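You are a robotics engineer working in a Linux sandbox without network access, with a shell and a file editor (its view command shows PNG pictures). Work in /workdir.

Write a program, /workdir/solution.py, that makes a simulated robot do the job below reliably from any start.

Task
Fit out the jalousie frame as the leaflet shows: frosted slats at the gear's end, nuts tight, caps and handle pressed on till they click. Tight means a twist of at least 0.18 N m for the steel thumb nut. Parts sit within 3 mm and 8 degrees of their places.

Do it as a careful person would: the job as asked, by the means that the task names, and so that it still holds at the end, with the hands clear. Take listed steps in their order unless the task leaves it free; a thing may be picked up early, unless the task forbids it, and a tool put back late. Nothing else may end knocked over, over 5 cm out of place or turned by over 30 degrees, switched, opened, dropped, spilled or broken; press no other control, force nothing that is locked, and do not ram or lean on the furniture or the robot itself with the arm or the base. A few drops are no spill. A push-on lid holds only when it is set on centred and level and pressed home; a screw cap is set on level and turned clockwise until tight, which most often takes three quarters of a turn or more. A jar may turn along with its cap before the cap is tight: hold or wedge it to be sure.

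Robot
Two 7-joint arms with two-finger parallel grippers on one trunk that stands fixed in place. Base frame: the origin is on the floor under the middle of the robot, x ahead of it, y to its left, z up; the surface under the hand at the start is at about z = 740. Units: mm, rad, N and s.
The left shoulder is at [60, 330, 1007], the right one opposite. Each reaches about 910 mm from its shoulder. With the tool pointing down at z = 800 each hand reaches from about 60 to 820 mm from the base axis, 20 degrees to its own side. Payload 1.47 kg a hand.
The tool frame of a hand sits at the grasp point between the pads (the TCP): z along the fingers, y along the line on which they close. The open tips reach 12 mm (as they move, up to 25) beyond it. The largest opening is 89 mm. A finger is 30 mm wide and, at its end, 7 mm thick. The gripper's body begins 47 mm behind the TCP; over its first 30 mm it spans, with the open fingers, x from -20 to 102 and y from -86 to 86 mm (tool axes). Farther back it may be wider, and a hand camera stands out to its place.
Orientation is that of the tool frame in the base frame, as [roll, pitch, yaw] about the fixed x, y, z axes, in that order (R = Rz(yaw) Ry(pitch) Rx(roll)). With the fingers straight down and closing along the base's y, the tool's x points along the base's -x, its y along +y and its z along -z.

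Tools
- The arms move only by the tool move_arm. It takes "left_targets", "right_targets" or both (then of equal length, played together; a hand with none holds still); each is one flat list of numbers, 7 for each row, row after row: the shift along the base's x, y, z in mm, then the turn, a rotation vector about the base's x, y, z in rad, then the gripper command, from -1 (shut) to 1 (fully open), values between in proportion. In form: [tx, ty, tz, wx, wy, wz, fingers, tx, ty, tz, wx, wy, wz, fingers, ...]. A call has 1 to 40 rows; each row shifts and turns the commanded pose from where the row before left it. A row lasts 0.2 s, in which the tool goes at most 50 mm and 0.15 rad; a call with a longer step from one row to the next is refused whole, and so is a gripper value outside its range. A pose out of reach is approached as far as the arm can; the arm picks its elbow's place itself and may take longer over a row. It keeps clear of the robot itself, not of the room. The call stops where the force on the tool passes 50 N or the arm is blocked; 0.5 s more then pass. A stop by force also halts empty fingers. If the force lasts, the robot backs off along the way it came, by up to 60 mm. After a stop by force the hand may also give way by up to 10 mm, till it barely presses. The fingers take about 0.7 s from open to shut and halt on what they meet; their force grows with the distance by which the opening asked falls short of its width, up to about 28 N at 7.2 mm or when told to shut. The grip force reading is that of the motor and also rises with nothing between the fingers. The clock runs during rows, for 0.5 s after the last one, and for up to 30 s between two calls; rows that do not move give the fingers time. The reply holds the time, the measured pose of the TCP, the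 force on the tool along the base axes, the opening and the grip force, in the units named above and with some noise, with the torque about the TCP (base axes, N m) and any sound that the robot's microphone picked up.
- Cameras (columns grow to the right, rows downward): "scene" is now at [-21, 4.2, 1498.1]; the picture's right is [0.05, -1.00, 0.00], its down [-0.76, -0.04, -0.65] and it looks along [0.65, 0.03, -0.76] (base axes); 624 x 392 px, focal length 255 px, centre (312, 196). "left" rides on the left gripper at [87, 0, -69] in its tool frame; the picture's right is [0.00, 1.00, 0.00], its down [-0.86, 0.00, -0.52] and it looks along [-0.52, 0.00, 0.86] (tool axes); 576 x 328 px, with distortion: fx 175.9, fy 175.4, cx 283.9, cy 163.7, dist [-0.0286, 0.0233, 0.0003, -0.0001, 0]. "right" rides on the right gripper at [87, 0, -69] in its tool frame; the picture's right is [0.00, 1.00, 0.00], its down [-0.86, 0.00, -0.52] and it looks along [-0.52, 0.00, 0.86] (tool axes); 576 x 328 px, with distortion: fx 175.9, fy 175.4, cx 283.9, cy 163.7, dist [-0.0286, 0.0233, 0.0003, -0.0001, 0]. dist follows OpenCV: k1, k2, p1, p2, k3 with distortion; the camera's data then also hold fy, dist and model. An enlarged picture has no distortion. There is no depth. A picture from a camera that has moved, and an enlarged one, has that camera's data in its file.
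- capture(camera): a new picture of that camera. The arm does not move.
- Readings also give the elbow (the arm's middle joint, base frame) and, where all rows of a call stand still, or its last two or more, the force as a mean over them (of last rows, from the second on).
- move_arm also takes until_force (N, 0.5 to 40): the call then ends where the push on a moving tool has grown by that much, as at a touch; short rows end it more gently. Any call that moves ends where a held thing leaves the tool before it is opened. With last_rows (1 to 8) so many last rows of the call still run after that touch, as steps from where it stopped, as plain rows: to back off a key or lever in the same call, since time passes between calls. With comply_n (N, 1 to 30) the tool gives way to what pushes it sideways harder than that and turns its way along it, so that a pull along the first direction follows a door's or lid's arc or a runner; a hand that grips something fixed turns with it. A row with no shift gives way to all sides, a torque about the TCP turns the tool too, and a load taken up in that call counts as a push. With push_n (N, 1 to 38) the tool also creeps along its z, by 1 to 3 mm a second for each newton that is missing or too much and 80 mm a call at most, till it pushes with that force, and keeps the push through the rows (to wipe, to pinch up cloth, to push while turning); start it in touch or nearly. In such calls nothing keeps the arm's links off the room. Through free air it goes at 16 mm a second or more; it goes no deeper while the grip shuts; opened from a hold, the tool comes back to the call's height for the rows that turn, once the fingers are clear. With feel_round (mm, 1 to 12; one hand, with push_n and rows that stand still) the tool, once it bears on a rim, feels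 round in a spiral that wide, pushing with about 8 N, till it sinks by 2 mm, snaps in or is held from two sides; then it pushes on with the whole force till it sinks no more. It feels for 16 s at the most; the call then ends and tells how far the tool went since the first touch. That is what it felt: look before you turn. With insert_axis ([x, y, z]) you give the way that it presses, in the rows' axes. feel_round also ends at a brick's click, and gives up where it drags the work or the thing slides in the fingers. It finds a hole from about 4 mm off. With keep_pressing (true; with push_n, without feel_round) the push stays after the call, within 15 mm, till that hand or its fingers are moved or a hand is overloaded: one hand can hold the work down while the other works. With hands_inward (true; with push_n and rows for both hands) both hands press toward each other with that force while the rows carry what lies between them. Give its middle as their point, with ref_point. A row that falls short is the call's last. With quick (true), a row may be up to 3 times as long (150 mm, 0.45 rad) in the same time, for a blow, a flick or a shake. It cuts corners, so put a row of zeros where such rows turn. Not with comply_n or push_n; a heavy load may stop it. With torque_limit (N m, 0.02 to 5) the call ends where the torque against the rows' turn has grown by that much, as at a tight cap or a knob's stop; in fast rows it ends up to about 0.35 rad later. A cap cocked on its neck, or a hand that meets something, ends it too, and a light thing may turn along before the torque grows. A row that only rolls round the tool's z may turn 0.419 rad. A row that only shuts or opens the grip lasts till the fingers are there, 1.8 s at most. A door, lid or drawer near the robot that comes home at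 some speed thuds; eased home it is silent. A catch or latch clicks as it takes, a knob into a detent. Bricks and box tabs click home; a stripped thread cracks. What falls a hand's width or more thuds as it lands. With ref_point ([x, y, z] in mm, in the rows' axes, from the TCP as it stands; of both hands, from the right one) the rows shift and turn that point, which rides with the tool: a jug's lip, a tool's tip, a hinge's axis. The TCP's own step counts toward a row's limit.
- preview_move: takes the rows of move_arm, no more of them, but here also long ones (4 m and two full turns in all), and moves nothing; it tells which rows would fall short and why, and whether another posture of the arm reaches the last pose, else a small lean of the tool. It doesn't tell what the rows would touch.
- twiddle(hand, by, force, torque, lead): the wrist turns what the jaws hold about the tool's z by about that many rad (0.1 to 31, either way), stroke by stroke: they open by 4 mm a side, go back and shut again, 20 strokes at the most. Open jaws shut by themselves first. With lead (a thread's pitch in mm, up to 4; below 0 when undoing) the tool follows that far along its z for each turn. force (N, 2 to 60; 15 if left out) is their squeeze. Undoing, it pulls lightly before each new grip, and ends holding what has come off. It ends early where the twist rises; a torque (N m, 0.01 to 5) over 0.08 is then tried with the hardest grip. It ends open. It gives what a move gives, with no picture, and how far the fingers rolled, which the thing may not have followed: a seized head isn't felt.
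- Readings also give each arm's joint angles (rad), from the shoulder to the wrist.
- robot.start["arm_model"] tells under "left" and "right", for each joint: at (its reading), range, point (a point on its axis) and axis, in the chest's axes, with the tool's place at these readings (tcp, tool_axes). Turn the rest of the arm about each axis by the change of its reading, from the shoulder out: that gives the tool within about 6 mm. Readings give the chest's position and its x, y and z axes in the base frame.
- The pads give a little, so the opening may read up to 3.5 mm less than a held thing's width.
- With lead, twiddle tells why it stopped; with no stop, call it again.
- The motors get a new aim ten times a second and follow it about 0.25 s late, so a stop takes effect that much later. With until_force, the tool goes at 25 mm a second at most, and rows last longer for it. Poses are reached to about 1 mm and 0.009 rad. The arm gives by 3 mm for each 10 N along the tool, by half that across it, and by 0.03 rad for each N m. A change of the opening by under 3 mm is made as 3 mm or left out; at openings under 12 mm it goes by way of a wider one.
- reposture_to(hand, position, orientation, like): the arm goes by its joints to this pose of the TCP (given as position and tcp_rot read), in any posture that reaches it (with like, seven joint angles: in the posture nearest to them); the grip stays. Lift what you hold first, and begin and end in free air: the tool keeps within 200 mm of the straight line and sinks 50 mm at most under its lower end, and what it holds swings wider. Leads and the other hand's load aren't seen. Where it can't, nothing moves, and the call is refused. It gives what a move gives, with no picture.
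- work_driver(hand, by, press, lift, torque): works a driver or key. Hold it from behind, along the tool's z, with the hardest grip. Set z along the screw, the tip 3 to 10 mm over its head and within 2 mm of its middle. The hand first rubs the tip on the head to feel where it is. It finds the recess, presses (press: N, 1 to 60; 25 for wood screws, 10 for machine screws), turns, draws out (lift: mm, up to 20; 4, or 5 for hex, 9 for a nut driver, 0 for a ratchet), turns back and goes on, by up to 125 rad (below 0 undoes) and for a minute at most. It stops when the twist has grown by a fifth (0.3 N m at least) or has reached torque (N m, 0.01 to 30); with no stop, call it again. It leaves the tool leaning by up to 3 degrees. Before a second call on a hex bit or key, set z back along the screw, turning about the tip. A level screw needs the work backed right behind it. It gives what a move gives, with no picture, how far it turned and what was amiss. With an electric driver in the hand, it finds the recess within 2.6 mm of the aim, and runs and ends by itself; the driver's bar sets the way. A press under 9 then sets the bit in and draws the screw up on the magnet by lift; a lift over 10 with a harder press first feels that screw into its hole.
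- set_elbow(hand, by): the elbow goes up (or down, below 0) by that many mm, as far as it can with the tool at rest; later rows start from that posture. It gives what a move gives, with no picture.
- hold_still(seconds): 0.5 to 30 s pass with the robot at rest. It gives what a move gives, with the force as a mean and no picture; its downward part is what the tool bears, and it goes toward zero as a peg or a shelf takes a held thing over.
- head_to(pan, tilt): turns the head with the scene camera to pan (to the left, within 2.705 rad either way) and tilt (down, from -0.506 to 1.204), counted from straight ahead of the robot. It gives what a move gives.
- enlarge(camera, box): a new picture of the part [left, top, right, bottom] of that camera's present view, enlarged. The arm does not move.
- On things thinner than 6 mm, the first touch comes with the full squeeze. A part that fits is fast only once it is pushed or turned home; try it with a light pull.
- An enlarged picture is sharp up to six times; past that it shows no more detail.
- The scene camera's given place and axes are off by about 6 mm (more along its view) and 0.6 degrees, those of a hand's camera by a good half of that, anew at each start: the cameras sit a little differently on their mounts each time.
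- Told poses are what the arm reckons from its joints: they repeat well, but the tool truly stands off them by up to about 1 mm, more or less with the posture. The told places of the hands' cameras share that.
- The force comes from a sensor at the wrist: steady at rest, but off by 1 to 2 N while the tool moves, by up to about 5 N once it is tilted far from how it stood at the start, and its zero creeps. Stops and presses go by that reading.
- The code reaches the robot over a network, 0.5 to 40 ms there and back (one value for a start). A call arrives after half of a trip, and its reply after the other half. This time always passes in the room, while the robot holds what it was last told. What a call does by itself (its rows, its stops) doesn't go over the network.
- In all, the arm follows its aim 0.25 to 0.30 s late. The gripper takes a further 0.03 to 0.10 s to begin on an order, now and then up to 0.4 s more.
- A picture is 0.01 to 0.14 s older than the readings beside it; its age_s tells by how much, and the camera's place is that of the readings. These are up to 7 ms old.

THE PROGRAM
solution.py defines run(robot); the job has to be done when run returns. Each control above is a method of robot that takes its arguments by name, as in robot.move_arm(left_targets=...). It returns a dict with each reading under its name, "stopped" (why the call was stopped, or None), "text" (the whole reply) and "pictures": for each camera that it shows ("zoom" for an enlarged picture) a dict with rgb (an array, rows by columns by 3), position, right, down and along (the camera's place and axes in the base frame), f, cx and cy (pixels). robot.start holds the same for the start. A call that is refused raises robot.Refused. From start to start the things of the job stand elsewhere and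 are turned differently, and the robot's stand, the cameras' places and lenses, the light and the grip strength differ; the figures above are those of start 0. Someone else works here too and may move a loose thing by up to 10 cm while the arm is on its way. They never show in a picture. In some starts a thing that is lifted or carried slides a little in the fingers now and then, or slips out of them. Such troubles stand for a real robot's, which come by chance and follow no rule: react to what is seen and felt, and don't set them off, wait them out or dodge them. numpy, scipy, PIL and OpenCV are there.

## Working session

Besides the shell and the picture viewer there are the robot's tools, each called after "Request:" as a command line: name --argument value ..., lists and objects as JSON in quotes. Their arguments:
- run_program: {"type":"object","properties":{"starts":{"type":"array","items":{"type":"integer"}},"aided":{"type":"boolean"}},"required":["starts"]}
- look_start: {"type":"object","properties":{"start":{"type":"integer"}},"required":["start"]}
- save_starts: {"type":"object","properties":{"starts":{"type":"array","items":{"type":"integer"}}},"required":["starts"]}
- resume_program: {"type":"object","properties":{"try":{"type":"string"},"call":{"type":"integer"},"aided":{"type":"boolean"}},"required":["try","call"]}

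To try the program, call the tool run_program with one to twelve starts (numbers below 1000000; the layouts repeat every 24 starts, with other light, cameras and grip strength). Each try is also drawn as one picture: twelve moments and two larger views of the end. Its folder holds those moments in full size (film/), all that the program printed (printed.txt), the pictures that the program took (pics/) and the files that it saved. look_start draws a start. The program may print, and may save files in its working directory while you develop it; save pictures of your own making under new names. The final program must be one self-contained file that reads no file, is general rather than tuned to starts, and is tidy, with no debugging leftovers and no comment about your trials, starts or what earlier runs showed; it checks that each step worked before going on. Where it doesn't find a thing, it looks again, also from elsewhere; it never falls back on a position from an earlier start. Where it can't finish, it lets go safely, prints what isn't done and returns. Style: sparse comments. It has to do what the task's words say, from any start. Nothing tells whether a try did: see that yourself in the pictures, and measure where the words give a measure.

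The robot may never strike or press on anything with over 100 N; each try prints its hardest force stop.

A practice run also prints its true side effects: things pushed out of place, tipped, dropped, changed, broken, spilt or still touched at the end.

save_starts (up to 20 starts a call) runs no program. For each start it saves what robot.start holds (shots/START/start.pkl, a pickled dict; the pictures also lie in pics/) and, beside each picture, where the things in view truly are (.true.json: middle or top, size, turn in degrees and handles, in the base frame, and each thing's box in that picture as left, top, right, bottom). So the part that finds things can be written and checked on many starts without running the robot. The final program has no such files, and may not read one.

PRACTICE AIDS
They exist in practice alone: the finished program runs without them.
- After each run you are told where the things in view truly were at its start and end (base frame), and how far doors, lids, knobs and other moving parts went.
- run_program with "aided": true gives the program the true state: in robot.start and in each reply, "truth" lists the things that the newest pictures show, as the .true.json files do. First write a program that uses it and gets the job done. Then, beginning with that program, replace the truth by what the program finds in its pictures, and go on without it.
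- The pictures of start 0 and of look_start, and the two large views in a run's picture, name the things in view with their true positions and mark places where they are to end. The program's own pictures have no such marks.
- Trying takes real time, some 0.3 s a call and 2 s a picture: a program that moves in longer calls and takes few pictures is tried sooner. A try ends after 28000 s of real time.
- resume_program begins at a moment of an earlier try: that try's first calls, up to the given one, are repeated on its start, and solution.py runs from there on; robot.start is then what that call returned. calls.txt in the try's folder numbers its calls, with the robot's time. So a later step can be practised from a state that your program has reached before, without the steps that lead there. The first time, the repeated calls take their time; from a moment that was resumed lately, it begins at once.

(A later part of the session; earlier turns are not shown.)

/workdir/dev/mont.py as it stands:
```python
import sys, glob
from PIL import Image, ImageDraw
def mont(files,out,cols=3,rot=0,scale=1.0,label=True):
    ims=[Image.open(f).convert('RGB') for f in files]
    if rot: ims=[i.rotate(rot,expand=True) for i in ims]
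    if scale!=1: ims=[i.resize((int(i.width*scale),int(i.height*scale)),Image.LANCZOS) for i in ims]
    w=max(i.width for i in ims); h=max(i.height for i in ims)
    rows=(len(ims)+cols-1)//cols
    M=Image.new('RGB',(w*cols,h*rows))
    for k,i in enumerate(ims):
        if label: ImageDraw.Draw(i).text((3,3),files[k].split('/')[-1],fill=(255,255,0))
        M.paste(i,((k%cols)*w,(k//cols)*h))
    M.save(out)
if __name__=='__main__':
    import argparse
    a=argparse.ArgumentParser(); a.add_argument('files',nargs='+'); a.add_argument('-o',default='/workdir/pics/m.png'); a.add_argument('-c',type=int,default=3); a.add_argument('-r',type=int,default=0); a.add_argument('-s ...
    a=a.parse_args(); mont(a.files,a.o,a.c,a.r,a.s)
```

View /workdir/pics/m.png

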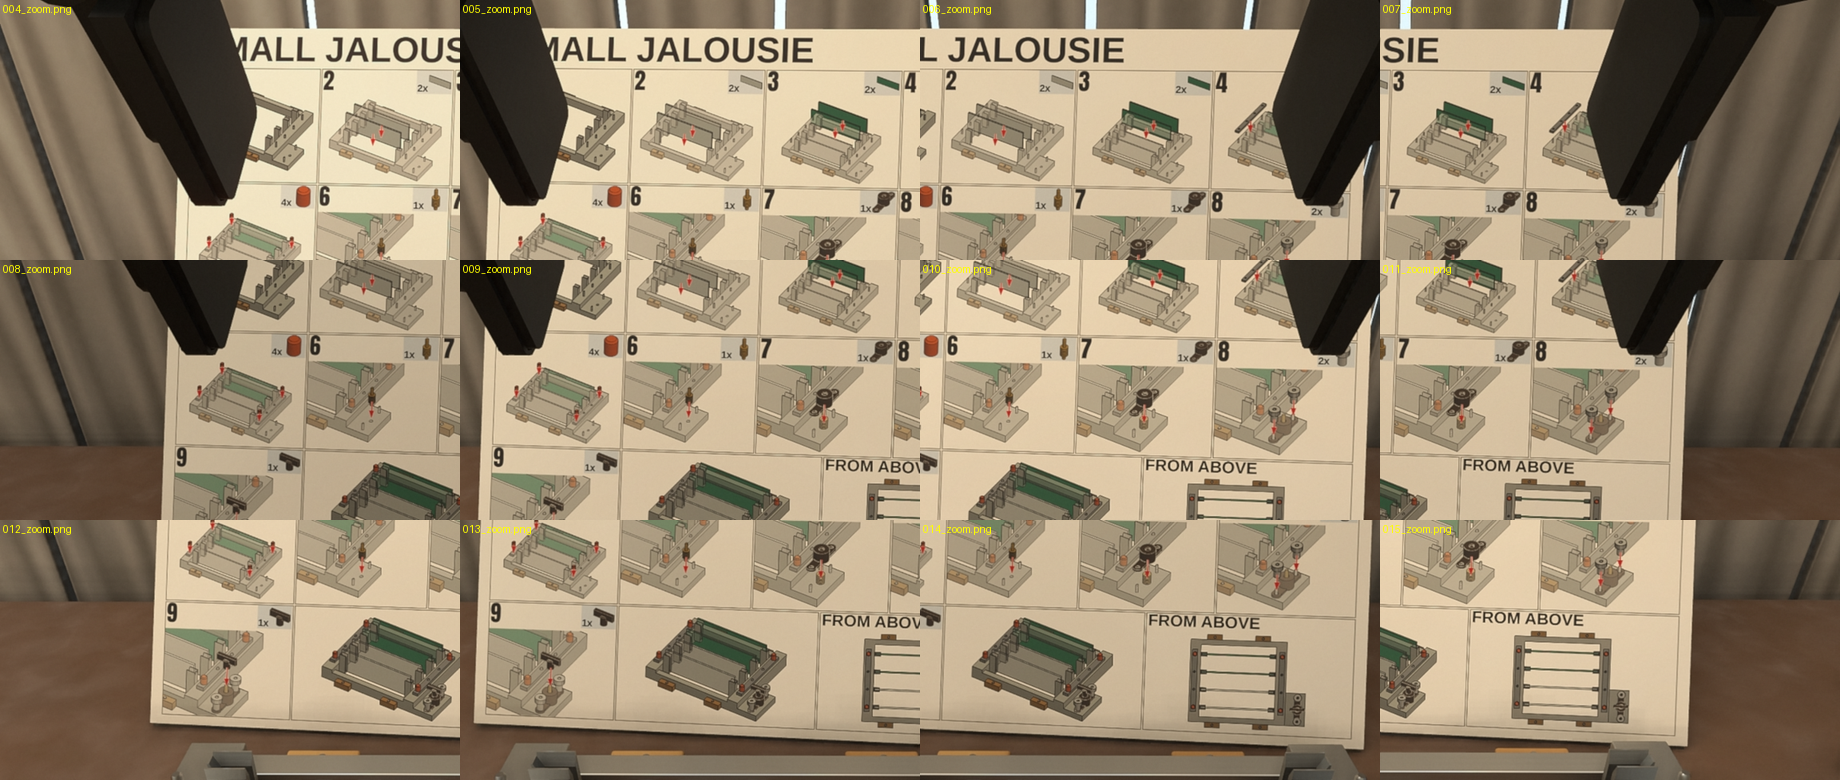

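```bash
cd /workdir; python3 - <<'EOF'
import json,glob
for s in range(20):
    things={}
    for c in ('scene','left','right'):
        for t in json.load(open(f'shots/{s}/pics/000_{c}.true.json'))['things']:
            things[(t['name'],tuple(t['centre']))]=t
    print('start',s)
    for (n,c),t in sorted(things.items()):
        if 'glass' in n:
            print('  ',n[:5],[int(x) for x in c],int(t['yaw']),end=';')
    print()
    for (n,c),t in sorted(things.items()):
        if 'glass' not in n:
            print('  ',n,[int(x) for x in c],int(t['yaw']),t['tilt'],end=';')
    print()
EOF
python3 dev/mont.py $(for i in $(seq 0 11); do echo shots/$i/pics/000_scene.png; done) -c 3
```

```text
start 0
   frost [623, 419, 789] -92;   frost [723, 416, 789] -92;   green [573, 420, 789] -92;   green [673, 418, 789] -92;
   gear housing [794, -238, 758] -139 8;   keeper cap [487, -453, 749] -136 0;   keeper cap [513, -299, 758] -86 0;   keeper cap [555, -296, 758] -86 0;   keeper cap [651, -465, 749] 167 0;   link bar [625, -187, 760] -86 0;   link bar [629, -239, 760] -86 0;   steel thumb nut [598, -293, 765] -86 0;   steel thumb nut [695, -326, 760] -20 77;   tee handle [894, -311, 750] 169 112;   worm spindle [726, -412, 768] -57 0;
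start 1
   frost [584, 323, 789] -87;   frost [684, 328, 789] -87;   green [534, 321, 789] -87;   green [634, 326, 789] -87;
   gear housing [458, -485, 753] -148 0;   keeper cap [541, -431, 749] -36 0;   keeper cap [561, -372, 749] 104 0;   keeper cap [657, -370, 758] -90 0;   keeper cap [754, -507, 749] 90 0;   link bar [735, -319, 760] -90 0;   link bar [735, -267, 760] -90 0;   slat holder [609, 325, 761] -87 0;   steel thumb nut [693, -517, 751] -172 76;   steel thumb nut [700, -370, 765] -90 0;   tee handle [799, -391, 759] -103 112;   worm spindle [575, -490, 768] 41 0;
start 2
   frost [587, 403, 789] -98;   frost [686, 390, 789] -98;   green [537, 410, 789] -98;   green [636, 396, 789] -98;
   gear housing [807, -342, 762] -81 0;   keeper cap [453, -238, 749] 66 0;   keeper cap [519, -393, 749] -117 0;   keeper cap [577, -449, 749] 34 0;   keeper cap [592, -327, 758] 156 0;   link bar [685, -269, 760] -90 0;   link bar [685, -217, 760] -90 0;   slat holder [612, 400, 761] -98 0;   steel thumb nut [637, -330, 760] 94 76;   steel thumb nut [664, -508, 751] -6 76;   tee handle [747, -469, 750] 79 112;   worm spindle [404, -261, 768] 39 0;
start 3
   frost [631, 320, 789] -100;   frost [729, 303, 789] -100;   green [582, 329, 789] -100;   green [680, 311, 789] -100;
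   gear housing [850, -586, 753] 136 0;   keeper cap [509, -405, 749] -142 0;   keeper cap [581, -363, 758] 108 0;   keeper cap [638, -466, 758] -86 0;   keeper cap [638, -430, 758] 138 0;   link bar [705, -308, 760] -86 0;   link bar [709, -360, 760] -86 0;   slat holder [656, 316, 761] -100 0;   steel thumb nut [700, -575, 751] -1 76;   steel thumb nut [707, -416, 760] -164 76;   tee handle [779, -454, 757] 140 93;   worm spindle [715, -210, 768] -96 0;
start 4
   frost [635, 336, 789] -80;   frost [734, 352, 789] -80;   green [586, 327, 789] -80;   green [685, 344, 789] -80;
   gear housing [913, -404, 753] -7 0;   keeper cap [427, -376, 749] 179 0;   keeper cap [490, -436, 749] -5 0;   keeper cap [549, -526, 749] 102 0;   keeper cap [607, -420, 758] -90 0;   link bar [685, -369, 760] -90 0;   link bar [685, -321, 760] -86 0;   steel thumb nut [641, -515, 751] -1 76;   steel thumb nut [650, -420, 765] -90 0;   tee handle [677, -568, 750] 175 112;   worm spindle [613, -284, 751] -2 81;
start 5
   frost [588, 405, 789] -77;   frost [686, 427, 789] -77;   green [540, 394, 789] -77;   green [637, 416, 789] -77;
   fittings board [697, -311, 751] -89 0;   gear housing [722, -145, 753] -121 0;   keeper cap [439, -370, 749] 28 0;   keeper cap [539, -476, 749] 74 0;   keeper cap [578, -338, 758] -89 0;   keeper cap [608, -364, 758] 156 0;   link bar [696, -233, 760] -89 0;   link bar [697, -285, 760] -89 0;   steel thumb nut [660, -365, 760] 9 76;   steel thumb nut [670, -457, 751] 23 76;   tee handle [777, -395, 757] 98 92;   worm spindle [871, -402, 749] -89 90;
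start 6
   frost [644, 335, 789] -78;   frost [742, 356, 789] -78;   green [595, 324, 789] -78;   green [693, 345, 789] -78;
   gear housing [830, -515, 753] -152 0;   keeper cap [419, -310, 749] -28 0;   keeper cap [516, -397, 749] 118 0;   keeper cap [576, -425, 758] 83 0;   keeper cap [607, -370, 758] -90 0;   link bar [685, -319, 760] -90 0;   link bar [685, -267, 760] -90 0;   slat holder [668, 340, 761] -78 0;   steel thumb nut [631, -500, 751] 176 76;   steel thumb nut [649, -390, 761] 65 80;   tee handle [745, -494, 750] -166 112;   worm spindle [520, -240, 749] -172 90;
start 7
   frost [731, 430, 789] -117;   frost [820, 386, 789] -117;   green [686, 453, 789] -117;   green [775, 408, 789] -117;
   fittings board [685, -295, 751] -90 0;   gear housing [926, -246, 753] 40 0;   keeper cap [408, -171, 749] 162 0;   keeper cap [437, -424, 749] 116 0;   keeper cap [607, -320, 758] -90 0;   keeper cap [666, -459, 749] -104 0;   link bar [685, -269, 760] -90 0;   link bar [685, -220, 760] -87 0;   steel thumb nut [650, -320, 765] -90 0;   steel thumb nut [683, -503, 751] 156 76;   tee handle [767, -457, 750] -143 112;   worm spindle [582, -185, 751] -9 81;
start 8
   frost [686, 414, 789] -82;   frost [785, 428, 789] -82;   green [637, 406, 789] -82;   green [735, 421, 789] -82;
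   gear housing [681, -142, 753] 23 0;   keeper cap [364, -338, 749] -89 0;   keeper cap [399, -271, 749] -60 0;   keeper cap [575, -326, 758] -113 0;   keeper cap [662, -453, 749] 155 0;   link bar [685, -269, 760] -90 0;   link bar [685, -217, 760] -90 0;   steel thumb nut [650, -320, 765] -90 0;   steel thumb nut [651, -420, 751] -74 77;   tee handle [699, -351, 759] 155 112;   worm spindle [502, -249, 768] -45 0;
start 9
   frost [609, 312, 789] -111;   frost [702, 276, 789] -111;   green [562, 330, 789] -111;   green [656, 294, 789] -111;
   gear housing [750, -420, 762] -90 0;   keeper cap [466, -371, 749] 95 0;   keeper cap [556, -568, 749] 37 0;   keeper cap [607, -470, 758] -90 0;   keeper cap [607, -420, 758] -90 0;   link bar [685, -369, 760] -90 0;   link bar [685, -317, 760] -90 0;   steel thumb nut [650, -420, 765] -90 0;   steel thumb nut [678, -524, 751] -39 76;   tee handle [682, -596, 750] -41 112;   worm spindle [880, -330, 768] 12 0;
start 10
   frost [573, 348, 789] -58;   frost [658, 401, 789] -58;   green [531, 321, 789] -58;   green [616, 374, 789] -58;
   gear housing [697, -198, 753] -80 0;   keeper cap [446, -310, 749] -172 0;   keeper cap [465, -506, 749] -23 0;   keeper cap [629, -390, 758] -90 0;   keeper cap [632, -457, 758] 52 0;   link bar [707, -339, 760] -90 0;   link bar [707, -287, 760] -90 0;   steel thumb nut [610, -508, 751] 134 76;   steel thumb nut [672, -390, 765] -90 0;   tee handle [743, -439, 765] 0 0;   worm spindle [435, -424, 768] -25 0;
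start 11
   frost [607, 386, 789] -71;   frost [702, 419, 789] -71;   green [560, 370, 789] -71;   green [654, 403, 789] -71;
   gear housing [698, -490, 753] 36 0;   keeper cap [411, -303, 749] -156 0;   keeper cap [471, -200, 749] 110 0;   keeper cap [611, -311, 758] -85 0;   keeper cap [622, -366, 758] -133 0;   link bar [680, -201, 760] -85 0;   link bar [684, -253, 760] -85 0;   slat holder [631, 395, 761] -71 0;   steel thumb nut [654, -307, 765] -85 0;   steel thumb nut [658, -357, 765] -85 0;   tee handle [716, -366, 759] -4 115;   worm spindle [884, -432, 768] -123 0;
start 12
   frost [642, 426, 789] -76;   frost [739, 451, 789] -76;   green [594, 413, 789] -76;   green [691, 438, 789] -76;
   gear housing [849, -360, 759] 63 7;   keeper cap [418, -183, 749] 141 0;   keeper cap [420, -231, 749] 40 0;   keeper cap [501, -283, 749] 163 0;   keeper cap [603, -381, 747] -4 89;   link bar [690, -247, 760] -92 0;   link bar [692, -196, 760] -92 0;   steel thumb nut [654, -297, 765] -92 0;   steel thumb nut [693, -452, 751] 26 76;   tee handle [744, -360, 757] -152 92;   worm spindle [505, -205, 768] -63 0;
start 13
   frost [708, 482, 789] -66;   frost [800, 523, 789] -66;   green [663, 462, 789] -66;   green [754, 503, 789] -66;
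   gear housing [810, -100, 753] -89 0;   keeper cap [543, -368, 749] -172 0;   keeper cap [577, -225, 749] -112 0;   keeper cap [635, -433, 749] -24 0;   keeper cap [654, -285, 758] -18 0;   link bar [735, -219, 760] -90 0;   link bar [735, -167, 760] -90 0;   steel thumb nut [685, -419, 751] -179 76;   steel thumb nut [700, -270, 765] -90 0;   tee handle [741, -331, 757] 60 92;   worm spindle [762, -413, 768] -176 0;
start 14
   frost [686, 441, 789] -112;   frost [779, 404, 789] -112;   green [639, 459, 789] -112;   green [732, 422, 789] -112;
   fittings board [685, -295, 751] -90 0;   gear housing [849, -266, 753] -26 0;   keeper cap [421, -313, 749] 98 0;   keeper cap [505, -353, 749] 133 0;   keeper cap [594, -479, 749] 125 0;   keeper cap [607, -320, 758] -90 0;   link bar [685, -269, 760] -90 0;   link bar [685, -217, 760] -90 0;   steel thumb nut [650, -320, 765] -90 0;   steel thumb nut [667, -502, 751] -132 76;   tee handle [725, -406, 752] -59 104;   worm spindle [493, -192, 768] -71 0;
start 15
   frost [603, 482, 789] -97;   frost [702, 470, 789] -97;   green [553, 488, 789] -97;   green [652, 476, 789] -97;
   gear housing [909, -195, 753] -164 0;   keeper cap [476, -287, 749] 53 0;   keeper cap [480, -233, 749] -74 0;   keeper cap [566, -331, 758] -168 0;   keeper cap [607, -270, 758] -90 0;   link bar [685, -219, 760] -90 0;   link bar [685, -167, 760] -90 0;   steel thumb nut [650, -270, 765] -90 0;   steel thumb nut [708, -345, 758] -83 61;   tee handle [875, -333, 750] 132 112;   worm spindle [680, -74, 768] 157 0;
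start 16
   frost [656, 400, 789] -59;   frost [741, 452, 789] -59;   green [613, 374, 789] -59;   green [698, 426, 789] -59;
   fittings board [685, -295, 751] -90 0;   gear housing [730, -141, 753] -73 0;   keeper cap [448, -269, 749] 151 0;   keeper cap [518, -380, 749] -151 0;   keeper cap [602, -335, 758] 7 0;   keeper cap [608, -394, 758] 149 0;   link bar [685, -269, 760] -90 0;   link bar [685, -217, 760] -90 0;   steel thumb nut [587, -441, 751] 68 76;   steel thumb nut [650, -320, 765] -90 0;   tee handle [649, -496, 750] -170 112;   worm spindle [698, 20, 768] 142 0;
start 17
   frost [603, 509, 789] -117;   frost [691, 463, 789] -117;   green [558, 532, 789] -117;   green [647, 486, 789] -117;
   gear housing [882, -361, 753] -123 0;   keeper cap [487, -359, 749] -13 0;   keeper cap [504, -225, 749] -152 0;   keeper cap [556, -181, 747] -96 89;   keeper cap [623, -208, 758] -90 0;   link bar [702, -157, 760] -90 0;   link bar [702, -105, 760] -90 0;   slat holder [625, 497, 761] -117 0;   steel thumb nut [649, -335, 751] -154 76;   steel thumb nut [666, -208, 765] -90 0;   tee handle [774, -223, 759] -165 112;   worm spindle [435, -237, 768] 124 0;
start 18
   frost [641, 384, 789] -73;   frost [737, 413, 789] -73;   green [593, 370, 789] -73;   green [689, 399, 789] -73;
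   gear housing [745, -139, 753] -18 0;   keeper cap [471, -382, 749] 35 0;   keeper cap [556, -238, 758] -161 0;   keeper cap [607, -370, 758] -90 0;   keeper cap [607, -320, 758] -90 0;   link bar [685, -269, 760] -90 0;   link bar [685, -217, 760] -90 0;   steel thumb nut [650, -370, 765] -90 0;   steel thumb nut [703, -338, 760] 145 76;   tee handle [703, -469, 750] 89 112;   worm spindle [860, -451, 768] 178 0;
start 19
   frost [597, 424, 789] -88;   frost [697, 428, 789] -88;   green [547, 423, 789] -88;   green [647, 426, 789] -88;
   gear housing [434, -60, 753] -124 0;   keeper cap [474, -241, 749] 112 0;   keeper cap [565, -280, 749] -170 0;   keeper cap [602, -334, 758] 50 0;   keeper cap [656, -307, 758] -88 0;   link bar [730, -201, 760] -88 0;   link bar [732, -253, 760] -88 0;   slat holder [622, 425, 761] -88 0;   steel thumb nut [699, -306, 765] -88 0;   steel thumb nut [701, -355, 765] -88 0;   tee handle [757, -439, 750] 180 112;   worm spindle [647, -426, 768] 146 0;
```

View /workdir/pics/m.png

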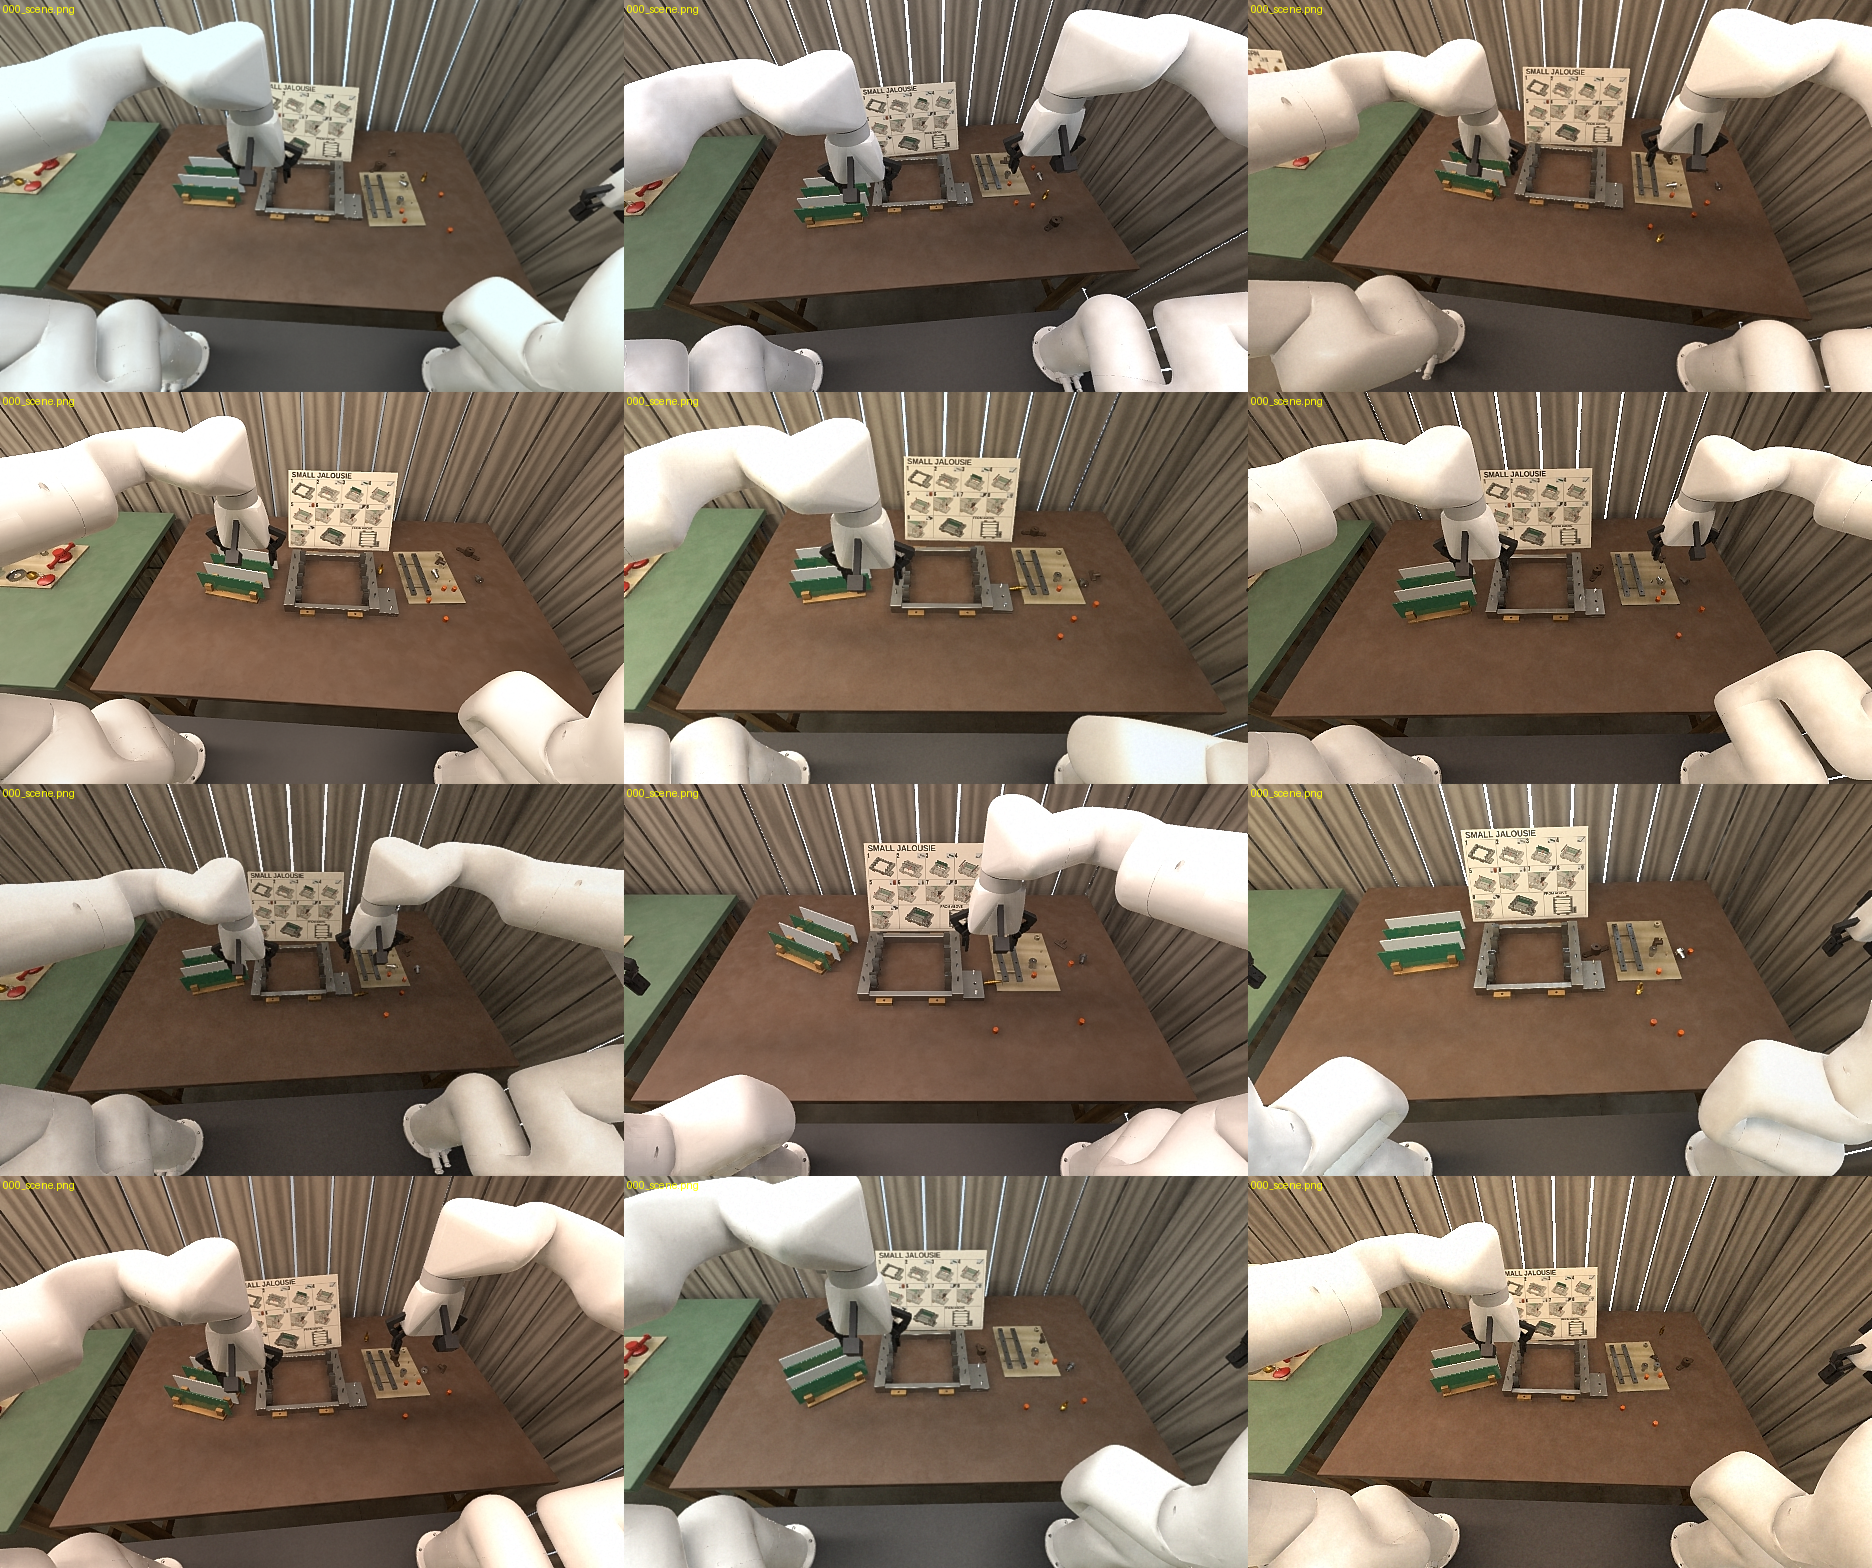

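```bash
cd /workdir; cat > dev/kin.py <<'EOF'
import numpy as np
from scipy.spatial.transform import Rotation as Rot
def rodrigues(w):
    a=np.sqrt(w[0]*w[0]+w[1]*w[1]+w[2]*w[2])
    if a<1e-12: return np.eye(3)
    x,y,z=w[0]/a,w[1]/a,w[2]/a; c,s=np.cos(a),np.sin(a); C=1-c
    return np.array([[c+x*x*C,x*y*C-z*s,x*z*C+y*s],[y*x*C+z*s,c+y*y*C,y*z*C-x*s],[z*x*C-y*s,z*y*C+x*s,c+z*z*C]])
def rotvec(R): return Rot.from_matrix(R).as_rotvec()
class Kin:
    def __init__(s,start,h):
        m=start['arm_model'][h]; C=np.array(start['chest axes']).T; o=np.array(start['chest position'])
        s.at=np.array(m['at']); s.rng=np.array(m['range'])
        s.pt=np.array(m['point'])@C.T+o; s.ax=np.array(m['axis'])@C.T; s.ax/=np.linalg.norm(s.ax,axis=1)[:,None]
        s.tcp=C@np.array(m['tcp'])+o; s.R=Rot.from_matrix(C@np.array(m['tool_axes']).T).as_matrix()
    def fk(s,q):
        R=np.eye(3); t=np.zeros(3); P=[];A=[]
        for i in range(7):
            P.append(R@s.pt[i]+t); A.append(R@s.ax[i])
            Q=rodrigues(s.ax[i]*(q[i]-s.at[i]))
            t=t+R@(s.pt[i]-Q@s.pt[i]); R=R@Q
        return R@s.tcp+t,R@s.R,np.array(P),np.array(A)
EOF
python3 - <<'EOF'
import pickle,sys,numpy as np
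sys.path.insert(0,'dev')
from kin import *
np.set_printoptions(precision=3,suppress=True,linewidth=150)
for s in range(20):
    d=pickle.load(open(f'shots/{s}/start.pkl','rb'))
    print(s,d['left_joint angles'],d['right_joint angles'],d['head pan, tilt'],d['pictures']['right']['f'],d['pictures']['scene']['f'],d['pictures']['scene']['position'])
for s in (0,1):
  d=pickle.load(open(f'shots/{s}/start.pkl','rb'))
  for h in('left','right'):
    k=Kin(d,h); p,R,P,A=k.fk(np.zeros(7)); print(h,p,R.ravel()); print(np.c_[P,A])
    p=np.array(d[h+'_position']);R=Rot.from_euler('xyz',d[h+'_tcp_rot']).as_matrix(); c=d['pictures'][h]
    print(R.T@(c['position']-p),R.T@c['right'],R.T@c['down'],R.T@c['along'])
EOF
```

```text
0 [1.059, -0.391, -0.377, 1.997, -0.141, 1.513, -2.426] [-0.941, -0.269, 0.138, 2.068, 0.038, 1.34, 2.325] [0.051, 0.867] 175.9 255.0 [ -21.     4.2 1498.1]
1 [1.063, -0.384, -0.386, 2.08, -0.141, 1.421, -2.417] [1.3, -0.74, -0.682, 2.049, -0.445, 1.695, -2.442] [-0.077, 0.873] 175.9 241.1 [ -21.5   -6.1 1497.7]
2 [0.651, -0.415, -0.293, 2.248, -0.122, 1.295, -2.726] [1.417, -0.52, -0.808, 2.019, -0.368, 1.503, -2.435] [0.119, 0.906] 175.9 256.4 [ -23.7    9.4 1495.1]
3 [0.684, -0.278, -0.243, 2.019, -0.068, 1.389, -2.681] [-0.997, -0.257, 0.122, 1.899, 0.031, 1.497, 2.26] [0.061, 0.867] 175.9 269.9 [ -21.2    5.  1498. ]
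4 [1.063, -0.382, -0.386, 2.093, -0.143, 1.407, -2.416] [-0.19, -0.318, -0.572, 1.936, -0.171, 1.478, 2.419] [-0.003, 0.873] 175.9 290.4 [ -21.2   -0.3 1497.6]
5 [0.689, -0.267, -0.248, 2.04, -0.066, 1.36, -2.677] [-1.424, 0.513, 1.735, 1.923, -0.522, 1.342, -2.679] [-0.017, 0.84] 175.9 279.9 [ -19.4   -1.5 1500.3]
6 [1.075, -0.188, -0.559, 2.084, -0.105, 1.218, -2.581] [1.454, -0.483, -0.862, 2.082, -0.368, 1.4, -2.423] [-0.052, 0.878] 175.9 237.8 [ -21.6   -4.1 1497.3]
7 [-0.557, -0.272, -0.223, 2.105, -0.061, 1.302, 2.386] [0.648, -0.122, -0.133, 1.939, -0.016, 1.323, -2.621] [-0.003, 0.876] 175.9 300.9 [ -21.5   -0.4 1497.3]
8 [-0.923, -0.269, 0.143, 2.093, 0.038, 1.316, 2.346] [-0.421, 0.152, -0.342, 1.812, 0.054, 1.187, 2.361] [-0.038, 0.908] 175.9 307.1 [ -23.4   -3.1 1494.8]
9 [0.677, -0.291, -0.047, 2.014, -0.014, 1.422, -2.505] [1.484, -0.791, -0.838, 1.957, -0.565, 1.749, -2.433] [-0.084, 0.81] 175.9 264.6 [ -18.1   -7.  1502.8]
10 [0.904, -0.326, -0.243, 1.958, -0.079, 1.501, -2.463] [-0.813, -0.253, -0.047, 1.892, -0.012, 1.503, 2.283] [-0.023, 0.874] 175.9 266.1 [ -21.3   -1.9 1497.5]
11 [0.693, -0.244, -0.237, 2.007, -0.059, 1.374, -2.669] [-0.939, -0.265, 0.138, 1.969, 0.037, 1.435, 2.332] [0.035, 0.857] 175.9 247.4 [ -20.4    2.9 1498.9]
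12 [0.621, -0.436, -0.262, 2.059, -0.108, 1.503, -2.752] [-0.469, 0.14, -0.257, 1.539, 0.037, 1.468, 2.414] [0.096, 0.904] 175.9 293.3 [ -23.5    7.6 1495.1]
13 [-0.949, -0.26, 0.134, 1.929, 0.037, 1.471, 2.318] [-0.328, 0.14, -0.412, 1.717, 0.058, 1.299, 2.389] [0.014, 0.827] 175.9 256.7 [ -18.8    1.1 1501.3]
14 [0.648, -0.361, -0.253, 2.019, -0.091, 1.473, -2.721] [1.454, -0.314, -0.888, 2.086, -0.251, 1.265, -2.475] [-0.072, 0.883] 175.9 236.8 [ -22.    -5.8 1496.8]
15 [0.654, -0.363, -0.26, 2.058, -0.093, 1.436, -2.717] [-0.85, -0.271, 0.192, 1.991, 0.051, 1.415, 2.471] [0.197, 0.705] 175.9 290.3 [ -14.5   17.4 1511.9]
16 [1.126, -0.412, -0.635, 2.135, -0.246, 1.351, -2.555] [0.922, -0.168, -0.408, 2.023, -0.07, 1.274, -2.602] [0.068, 0.871] 175.9 309.4 [ -21.3    5.5 1497.8]
17 [1.22, -0.634, -0.895, 2.162, -0.489, 1.428, -2.632] [1.456, -0.291, -0.867, 1.984, -0.227, 1.353, -2.48] [0.01, 0.887] 175.9 243.5 [ -22.     0.8 1496.5]
18 [0.878, -0.286, -0.208, 1.976, -0.059, 1.447, -2.456] [-0.463, -0.272, -0.3, 2.164, -0.084, 1.241, 2.416] [-0.054, 0.653] 175.9 293.9 [ -10.9   -4.8 1516.7]
19 [0.686, -0.243, -0.244, 2.161, -0.063, 1.216, -2.672] [-0.942, -0.267, 0.138, 1.976, 0.037, 1.429, 2.328] [0.152, 0.909] 175.9 255.8 [ -24.3   11.9 1494.7]
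left [ -41.021  329.843 1889.28 ] [-1. -0. -0.  0. -1. -0. -0. -0.  1.]
[[  59.866  329.888 1006.9      0.       0.      -1.   ]
 [  59.866  329.888 1006.9      0.       1.       0.   ]
 [  59.854  329.926 1299.869    0.      -0.      -1.   ]
 [ 112.36   329.857 1299.94     0.       1.       0.   ]
 [  34.956  329.844 1642.494   -0.       0.      -1.   ]
 [  34.956  329.844 1642.494    0.       1.       0.   ]
 [ -41.045  329.854 1739.48     0.       0.      -1.   ]]
[ 87.8    -0.724 -69.1  ] [-0.001  1.     0.   ] [-0.857 -0.    -0.516] [-0.516 -0.001  0.857]
right [ -41.27  -329.979 1889.347] [-1. -0.  0.  0. -1.  0.  0.  0.  1.]
[[  59.734 -330.112 1006.9      0.       0.       1.   ]
 [  59.734 -330.112 1006.9      0.       1.       0.   ]
 [  59.73  -330.136 1299.86     0.       0.       1.   ]
 [ 112.236 -330.099 1299.929    0.       1.      -0.   ]
 [  34.721 -330.126 1642.45    -0.       0.       1.   ]
 [  34.721 -330.126 1642.45     0.       1.      -0.   ]
 [ -41.26  -330.026 1739.547    0.       0.       1.   ]]
[ 86.7   -0.29 -69.8 ] [-0.001  1.    -0.001] [-0.857 -0.001 -0.516] [-0.516  0.     0.857]
left [ -41.158  330.067 1889.258] [-1. -0. -0.  0. -1. -0. -0. -0.  1.]
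[[  60.066  329.988 1007.       0.       0.      -1.   ]
 [  60.066  329.988 1007.       0.       1.       0.   ]
 [  60.108  329.992 1300.026    0.       0.      -1.   ]
 [ 112.496  329.984 1299.976    0.       1.      -0.   ]
 [  34.913  330.069 1642.451    0.      -0.      -1.   ]
 [  34.913  330.069 1642.451    0.       1.      -0.   ]
 [ -41.156  330.073 1739.458    0.       0.      -1.   ]]
[ 86.301  -1.021 -69.3  ] [-0.002  1.     0.001] [-0.856 -0.001 -0.516] [-0.516 -0.002  0.856]
right [ -41.064 -329.851 1889.281] [-1. -0. -0.  0. -1.  0. -0.  0.  1.]
[[  59.934 -330.012 1007.       0.       0.       1.   ]
 [  59.934 -330.012 1007.       0.       1.       0.   ]
 [  59.919 -329.987 1300.061   -0.       0.       1.   ]
 [ 112.405 -330.027 1299.99     0.       1.      -0.   ]
 [  34.893 -329.952 1642.542   -0.       0.       1.   ]
 [  34.893 -329.952 1642.542    0.       1.      -0.   ]
 [ -41.086 -329.922 1739.48    -0.       0.       1.   ]]
[ 86.361   0.151 -69.773] [-0.001  1.    -0.001] [-0.856 -0.001 -0.516] [-0.516  0.001  0.856]
```

```bash
cd /workdir; cat >> dev/kin.py <<'EOF'
    def ik(s,p,R,q0=None,iters=60):
        if q0 is None: q0=s.guess(p,R)
        q=np.array(q0,float)
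        for _ in range(iters):
            t,Q,P,A=s.fk(q)
            e=np.r_[(p-t)/300,rotvec(R@Q.T)]
            J=np.vstack([np.cross(A,t-P).T/300,A.T])
            Ji=J.T@np.linalg.inv(J@J.T+1e-4*np.eye(6))
            n=np.zeros(7); n[2]=-0.3*q[2]; n[4]=-0.1*q[4]
            dq=Ji@e+(n-Ji@(J@n))
            q+=dq*min(1,0.4/np.abs(dq).max())
            if np.abs(e).max()<1e-4 and np.abs(dq).max()<2e-3: break
        q[6]=(q[6]+np.pi)%(2*np.pi)-np.pi
        return q,np.abs(e).max()
    def guess(s,p,R):
        w=p-247*R[:,2]-s.pt[0]
        q=np.array([np.arctan2(w[1],w[0])*np.sign(s.ax[0][2]),0.3,0,1.4,0,1.3,0])
        Q=s.fk(q)[1]; A=s.fk(q)[3][6]
        x0=Q[:,0]; x1=R[:,0]
        q[6]=np.arctan2(np.cross(x0,x1)@A,x0@x1)
        return q
    def reach(s,p,R):
        w=p-247*R[:,2]-s.pt[0]; a=w@R[:,2]
        return np.hypot(np.sqrt(w@w-a*a)-76,a)
EOF
cat > dev/lib0.py <<'EOF'
import pickle
def Rz(a): return rodrigues([0,0,a])
def Ry(a): return rodrigues([0,a,0])
def Rx(a): return rodrigues([a,0,0])
D=np.pi/180
def tool(yaw,tilt=0): return Rz(yaw)@Ry(-tilt)@np.diag([1.,-1,-1])
CAM_P=np.array([87,0,-69.]); CAM_R=np.array([[0,1,0],[-0.8567,0,-0.5158],[-0.5158,0,0.8567]])
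def proj(pic,P):
    d=np.array(P,float)-pic['position']
    z=d@pic['along']
    return np.array([pic['cx']+pic['f']*(d@pic['right'])/z, pic['cy']+pic['f']*(d@pic['down'])/z])
class B:
    def __init__(s,robot):
        s.r=robot; s.last=robot.start; s.g={'left':1,'right':1}; s.shots=[]
        s.k={h:Kin(robot.start,h) for h in s.g}
    def pose(s,h):
        return np.array(s.last[h+'_position'],float), Rot.from_euler('xyz',s.last[h+'_tcp_rot']).as_matrix()
    def goto(s,h,p,R=None,g=None,step=45,**kw):
        p0,R0=s.pose(h); p=np.array(p,float)
        if R is None: R=R0
        if g is not None: s.g[h]=g
        q,e=s.k[h].ik(p,R); q0=s.last[h+'_joint angles']
        M=R0.T@R; sw=np.cross([0,0,1],M[:,2]); n=np.linalg.norm(sw); sw=sw*(np.arctan2(n,M[2,2])/n if n>1e-9 else 0)
        T=rodrigues(sw).T@M; tw=np.arctan2(T[1,0],T[0,0])
        sg=np.sign(s.k[h].ax[6]@s.k[h].R[:,2])
        want=(q[6]-q0[6])*sg
        tw+=2*np.pi*np.round((want-tw)/2/np.pi)
        d=p-p0
        n=int(max(1,np.ceil(np.linalg.norm(d)/step),np.ceil(np.hypot(np.linalg.norm(sw),tw)/0.14)))
        rows=[];Rp=R0
        for i in range(1,n+1):
            Ri=R0@rodrigues(sw*i/n)@Rz(tw*i/n); rows+=[[*d/n,*rotvec(Ri@Rp.T),s.g[h]]]; Rp=Ri
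        for i in range(0,n,40):
            s.last=s.r.move_arm(**{h+'_targets':[float(x) for r in rows[i:i+40] for x in r]},**kw)
        p1,R1=s.pose(h)
        print(h,'goto',np.round(p),'err',np.round(p1-p,1),np.round(rotvec(R1@R.T),3),'reach %.0f'%s.k[h].reach(p,R),np.round(q,2),s.last[h+'_joint angles'],s.last['stopped'])
        return s.last
    def cam_pose(s,h):
        p,R=s.pose(h)
        return dict(position=p+R@CAM_P,right=R@CAM_R[0],down=R@CAM_R[1],along=R@CAM_R[2],f=175.9,cx=283.9,cy=163.7)
    def keep(s,h,r,tag):
        for k,v in r['pictures'].items():
            v=dict(v); v['pose']=s.pose(h); v['hand']=h; v['tag']=tag; v['width']=s.last[h+'_gripper_width']; v['truth']=r.get('truth'); s.shots.append(v)
        return v
    def zoom(s,h,P,z=4,tag=''):
        u,v=proj(s.cam_pose(h),P); w=576/z/2; hh=328/z/2
        u=np.clip(u,w,576-w); v=np.clip(v,hh,328-hh)
        return s.keep(h,s.r.enlarge(camera=h,box=[int(u-w),int(v-hh),int(u+w),int(v+hh)]),tag)
    def view(s,h,P,dist,yaw,tilt,z=4,tag=''):
        R=tool(yaw,tilt); P=np.array(P,float)
        s.goto(h,P-R@(CAM_P+dist*CAM_R[2]),R)
        return s.zoom(h,P,z,tag)
    def save(s): pickle.dump(s.shots,open('shots.pkl','wb'))
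EOF
cat dev/kin.py dev/lib0.py > solution.py; cat >> solution.py <<'EOF'
def run(robot):
    b=B(robot)
    b.goto('left',[400,400,1050],tool(0,30*D))
    b.goto('right',[400,-400,1050],tool(0,30*D))
    b.keep('right',robot.capture(camera='scene'),'scene')
    for P,tag in (([794,-238,758],'housing'),([894,-311,750],'tee'),([726,-412,768],'worm'),([695,-326,760],'nut'),([598,-293,765],'nut'),([555,-296,758],'cap'),([590,-120,760],'plate')):
        for yaw,tilt in ((0,31),(40,70),(-60,-10)):
            if tag=='tee' and tilt<0: yaw,tilt=-40,60
            if tag=='housing' and tilt<0: yaw,tilt=-10,5
            b.view('right',P,215,yaw*D,tilt*D,4 if tag in('housing','plate') else 6,tag)
    b.save()
EOF
```

```text
(no output)
```

Request:
run_program --starts '[0]'

```text
start 0: the program ran to its end; ended at 87 s after 47 calls; force stops 0; side effects: none; picture: runs/005_start0/film.png
truly, at the start (base frame, mm): frosted glass slat middle [623.0, 419.0, 789.0], turned -92.0 degrees; frosted glass slat middle [723.0, 416.0, 789.0], turned -92.0 degrees; green glass slat middle [573.0, 420.0, 789.0], turned -92.0 degrees; green glass slat middle [673.0, 418.0, 789.0], turned -92.0 degrees; link bar middle [625.0, -187.0, 760.0], turned -86.0 degrees; link bar middle [629.0, -239.0, 760.0], turned -86.0 degrees; worm spindle middle [726.0, -412.0, 768.0], turned -57.0 degrees; gear housing middle [794.0, -238.0, 758.0], turned -139.0 degrees; keeper cap middle [555.0, -296.0, 758.0], turned -86.0 degrees; keeper cap middle [513.0, -299.0, 758.0], turned -86.0 degrees; keeper cap middle [651.0, -465.0, 749.0], turned 167.0 degrees; keeper cap middle [487.0, -453.0, 749.0], turned -136.0 degrees; steel thumb nut middle [598.0, -293.0, 765.0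], turned -86.0 degrees; steel thumb nut middle [695.0, -326.0, 760.0], turned -20.0 degrees; tee handle middle [894.0, -311.0, 750.0], turned 169.0 degrees
truly, at the end (base frame, mm): frosted glass slat middle [623.0, 419.0, 789.0], turned -92.0 degrees; frosted glass slat middle [723.0, 416.0, 789.0], turned -92.0 degrees; green glass slat middle [573.0, 420.0, 789.0], turned -92.0 degrees; green glass slat middle [673.0, 418.0, 789.0], turned -92.0 degrees; link bar middle [625.0, -187.0, 760.0], turned -86.0 degrees; link bar middle [629.0, -239.0, 760.0], turned -86.0 degrees; worm spindle middle [716.0, -381.0, 750.0], turned -4.0 degrees; gear housing middle [794.0, -238.0, 758.0], turned -139.0 degrees; keeper cap middle [555.0, -296.0, 758.0], turned -86.0 degrees; keeper cap middle [513.0, -299.0, 758.0], turned -86.0 degrees; keeper cap middle [651.0, -465.0, 749.0], turned 167.0 degrees; keeper cap middle [487.0, -453.0, 749.0], turned -136.0 degrees; steel thumb nut middle [598.0, -293.0, 765.0], turned -86.0 degrees; steel thumb nut middle [695.0, -326.0, 760.0], turned -20.0 degrees; tee handle middle [894.0, -311.0, 750.0], turned 169.0 degrees; fittings board middle [631.0, -265.0, 751.0], turned -86.0 degrees
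-0.73  0.64  0.21  1.92  1.56  1.01 -2.51] [0.019, 0.754, -0.684, 1.944, 1.894, 1.45, -2.45] None
right goto [ 748. -450.  877.] err [-5.3 -1.3 -1.7] [ 0.036 -0.058  0.072] reach 663 [-0.25  1.01  0.08  0.77  0.06  1.48  0.84] [-0.115, 1.302, -0.902, 0.323, 1.018, 1.738, 0.621] None
right goto [ 656. -326.  871.] err [-0.2  0.   0.8] [-0.001  0.    -0.001] reach 406 [ 0.01  0.3  -0.01  2.2  -0.01  0.1   0.02] [0.997, 0.552, -0.988, 2.091, 1.175, 0.37, -0.834] None
right goto [ 618. -390.  822.] err [0.6 0.2 1.1] [-0.    -0.004  0.004] reach 378 [-0.55  0.5   0.14  2.17  1.79  1.   -2.67] [0.236, 0.63, -0.712, 2.194, 1.998, 1.382, -2.559] None
right goto [ 717. -364.  869.] err [-0.8 -0.9 -0.5] [ 0.003  0.006 -0.004] reach 617 [-0.12  0.87  0.03  1.03  0.12  1.35  0.92] [0.337, 1.073, -0.967, 0.977, 0.923, 1.571, 0.621] None
right goto [ 559. -293.  876.] err [-0.4  0.1 -0.2] [ 0.003 -0.004  0.002] reach 312 [ 0.06  0.03 -0.03  2.54 -0.38  0.03  0.4 ] [1.541, 0.297, -1.333, 2.457, 1.079, 0.159, -0.737] None
right goto [ 521. -357.  827.] err [-1.2  0.4 -0.4] [ 0.     0.003 -0.002] reach 279 [-0.5   0.28  0.04  2.52  1.84  1.09 -2.79] [0.527, 0.475, -0.99, 2.553, 1.988, 1.443, -2.681] None
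right goto [ 620. -331.  874.] err [ 0.6 -1.1  1.1] [-0.001 -0.002  0.004] reach 521 [-0.08  0.46  0.03  1.68  0.15  1.1   0.92] [0.798, 0.843, -1.187, 1.621, 0.901, 1.403, 0.475] None
right goto [ 516. -296.  869.] err [-0.1 -0.1 -0.8] [ 0.004  0.002 -0.007] reach 268 [-0.1  -0.07  0.1   2.68 -0.47 -0.02  0.47] [1.888, 0.305, -1.628, 2.583, 1.208, 0.143, -0.824] None
right goto [ 478. -360.  820.] err [0.1 0.8 1. ] [-0.006 -0.006 -0.   ] reach 246 [-0.57  0.23  0.03  2.63  1.79  1.14 -2.85] [1.71, -0.36, -2.248, 2.627, 1.714, 0.89, -2.908] None
right goto [ 577. -334.  867.] err [-0.6 -1.1  0.1] [-0.004 -0.    -0.007] reach 477 [-0.09  0.34  0.03  1.89  0.16  1.02  0.9 ] [2.513, -0.401, -2.513, 1.897, -0.101, 1.011, 1.084] None
right goto [ 551. -120.  871.] err [ 0.6 -0.4  0.1] [-0.003  0.003  0.003] reach 355 [ 0.48  0.15 -0.1   2.33 -0.86  0.24  1.19] [2.747, -0.222, -2.337, 2.29, -1.119, 0.379, 1.349] None
right goto [ 513. -184.  822.] err [ 6.2 14.9 12.1] [ 0.851  0.826 -0.613] reach 254 [ 0.07  0.22  0.01  2.63  2.44  0.99 -2.94] [1.861, -0.986, -1.833, 2.464, -3.058, 0.375, -3.065] None
right goto [ 612. -158.  869.] err [ 0.9 -1.6 -1. ] [-0.001 -0.001 -0.002] reach 525 [0.21 0.49 0.04 1.66 0.17 1.04 1.2 ] [2.574, -0.806, -2.068, 1.637, -0.572, 1.147, 1.667] None
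```

```bash
cd /workdir; ls runs/005_start0; cut -c1-200 runs/005_start0/printed.txt | head -12; f=(runs/005_start0/pics/*zoom.png); python3 dev/mont.py ${f[@]:0:12} -c 3 -o pics/m.png; python3 dev/mont.py ${f[@]:12:12} -c 3 -o pics/m2.png
```

```text
calls.txt
film
film.png
pics
printed.txt
shots.pkl
solution.py
left goto [ 400.  400. 1050.] err [-0.5  0.   0.9] [-0.006 -0.     0.002] reach 273 [-0.23 -0.87 -0.04  2.69  0.14  0.82 -0.33] [0.01, -0.897, -0.232, 2.684, -0.117, 0.826, -0.124] None
right goto [ 400. -400. 1050.] err [-0.8 -0.7 -0.8] [-0.005 -0.005  0.   ] reach 273 [-0.23 -0.87 -0.04  2.69  0.14  0.82 -0.32] [-0.089, -0.89, -0.15, 2.698, -0.017, 0.81, -0.208] None
right goto [ 755. -238.  869.] err [ 0.3  0.4 -0.6] [ 0.007  0.009 -0.003] reach 511 [ 0.2   0.6  -0.07  1.73 -0.13  0.29  0.26] [0.117, 0.599, 0.017, 1.717, -0.236, 0.305, 0.339] None
right goto [ 717. -302.  820.] err [-0.5  1.2  1. ] [ 0.    -0.003 -0.003] reach 447 [-0.32  0.67  0.19  1.88  1.94  0.81 -2.61] [-1.176, 1.515, 1.134, 1.937, -0.929, -0.106, -0.724] None
right goto [ 808. -240.  875.] err [-4.4 -4.7 -3.4] [ 0.035 -0.043  0.043] reach 666 [ 0.13  1.28 -0.01  0.32 -0.01  1.46  0.3 ] [0.005, 1.229, 0.464, 0.459, -0.44, 1.368, 0.34] None
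right goto [ 855. -311.  861.] err [-0.4  1.2  0.3] [-0.001  0.003  0.   ] reach 604 [ 0.03  0.94 -0.01  1.15 -0.02  0.51  0.04] [-0.241, 0.998, 0.443, 1.119, -0.606, 0.588, 0.335] None
right goto [ 817. -375.  812.] err [-0.1 -2.5 -0.2] [ 0.003  0.    -0.003] reach 559 [-0.49  1.02  0.38  1.35  1.5   0.69 -2.3 ] [-1.033, 1.77, 1.407, 1.417, -0.735, 0.312, -1.084] None
right goto [ 827. -255.  828.] err [-0.   0.2 -0.3] [-0.002 -0.002  0.002] reach 577 [ 0.48  1.01 -0.37  1.27 -1.15  0.62  1.95] [0.995, 1.698, -1.456, 1.292, 0.942, 0.522, 0.848] None
right goto [ 687. -412.  879.] err [ 1.4  1.5 -0.1] [-0.001 -0.002 -0.001] reach 444 [-0.22  0.38  0.09  2.04  0.19  0.19 -0.32] [0.77, 0.656, -0.995, 1.929, 1.246, 0.539, -0.99] None
right goto [ 649. -476.  830.] err [-1.   0.1 -0.3] [-0.     0.003 -0.002] reach 443 [-0.73  0.64  0.21  1.92  1.56  1.01 -2.51] [0.019, 0.754, -0.684, 1.944, 1.894, 1.45, -2.45] None
right goto [ 748. -450.  877.] err [-5.3 -1.3 -1.7] [ 0.036 -0.058  0.072] reach 663 [-0.25  1.01  0.08  0.77  0.06  1.48  0.84] [-0.115, 1.302, -0.902, 0.323, 1.018, 1.738, 0.621] None
right goto [ 656. -326.  871.] err [-0.2  0.   0.8] [-0.001  0.    -0.001] reach 406 [ 0.01  0.3  -0.01  2.2  -0.01  0.1   0.02] [0.997, 0.552, -0.988, 2.091, 1.175, 0.37, -0.834] None
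```

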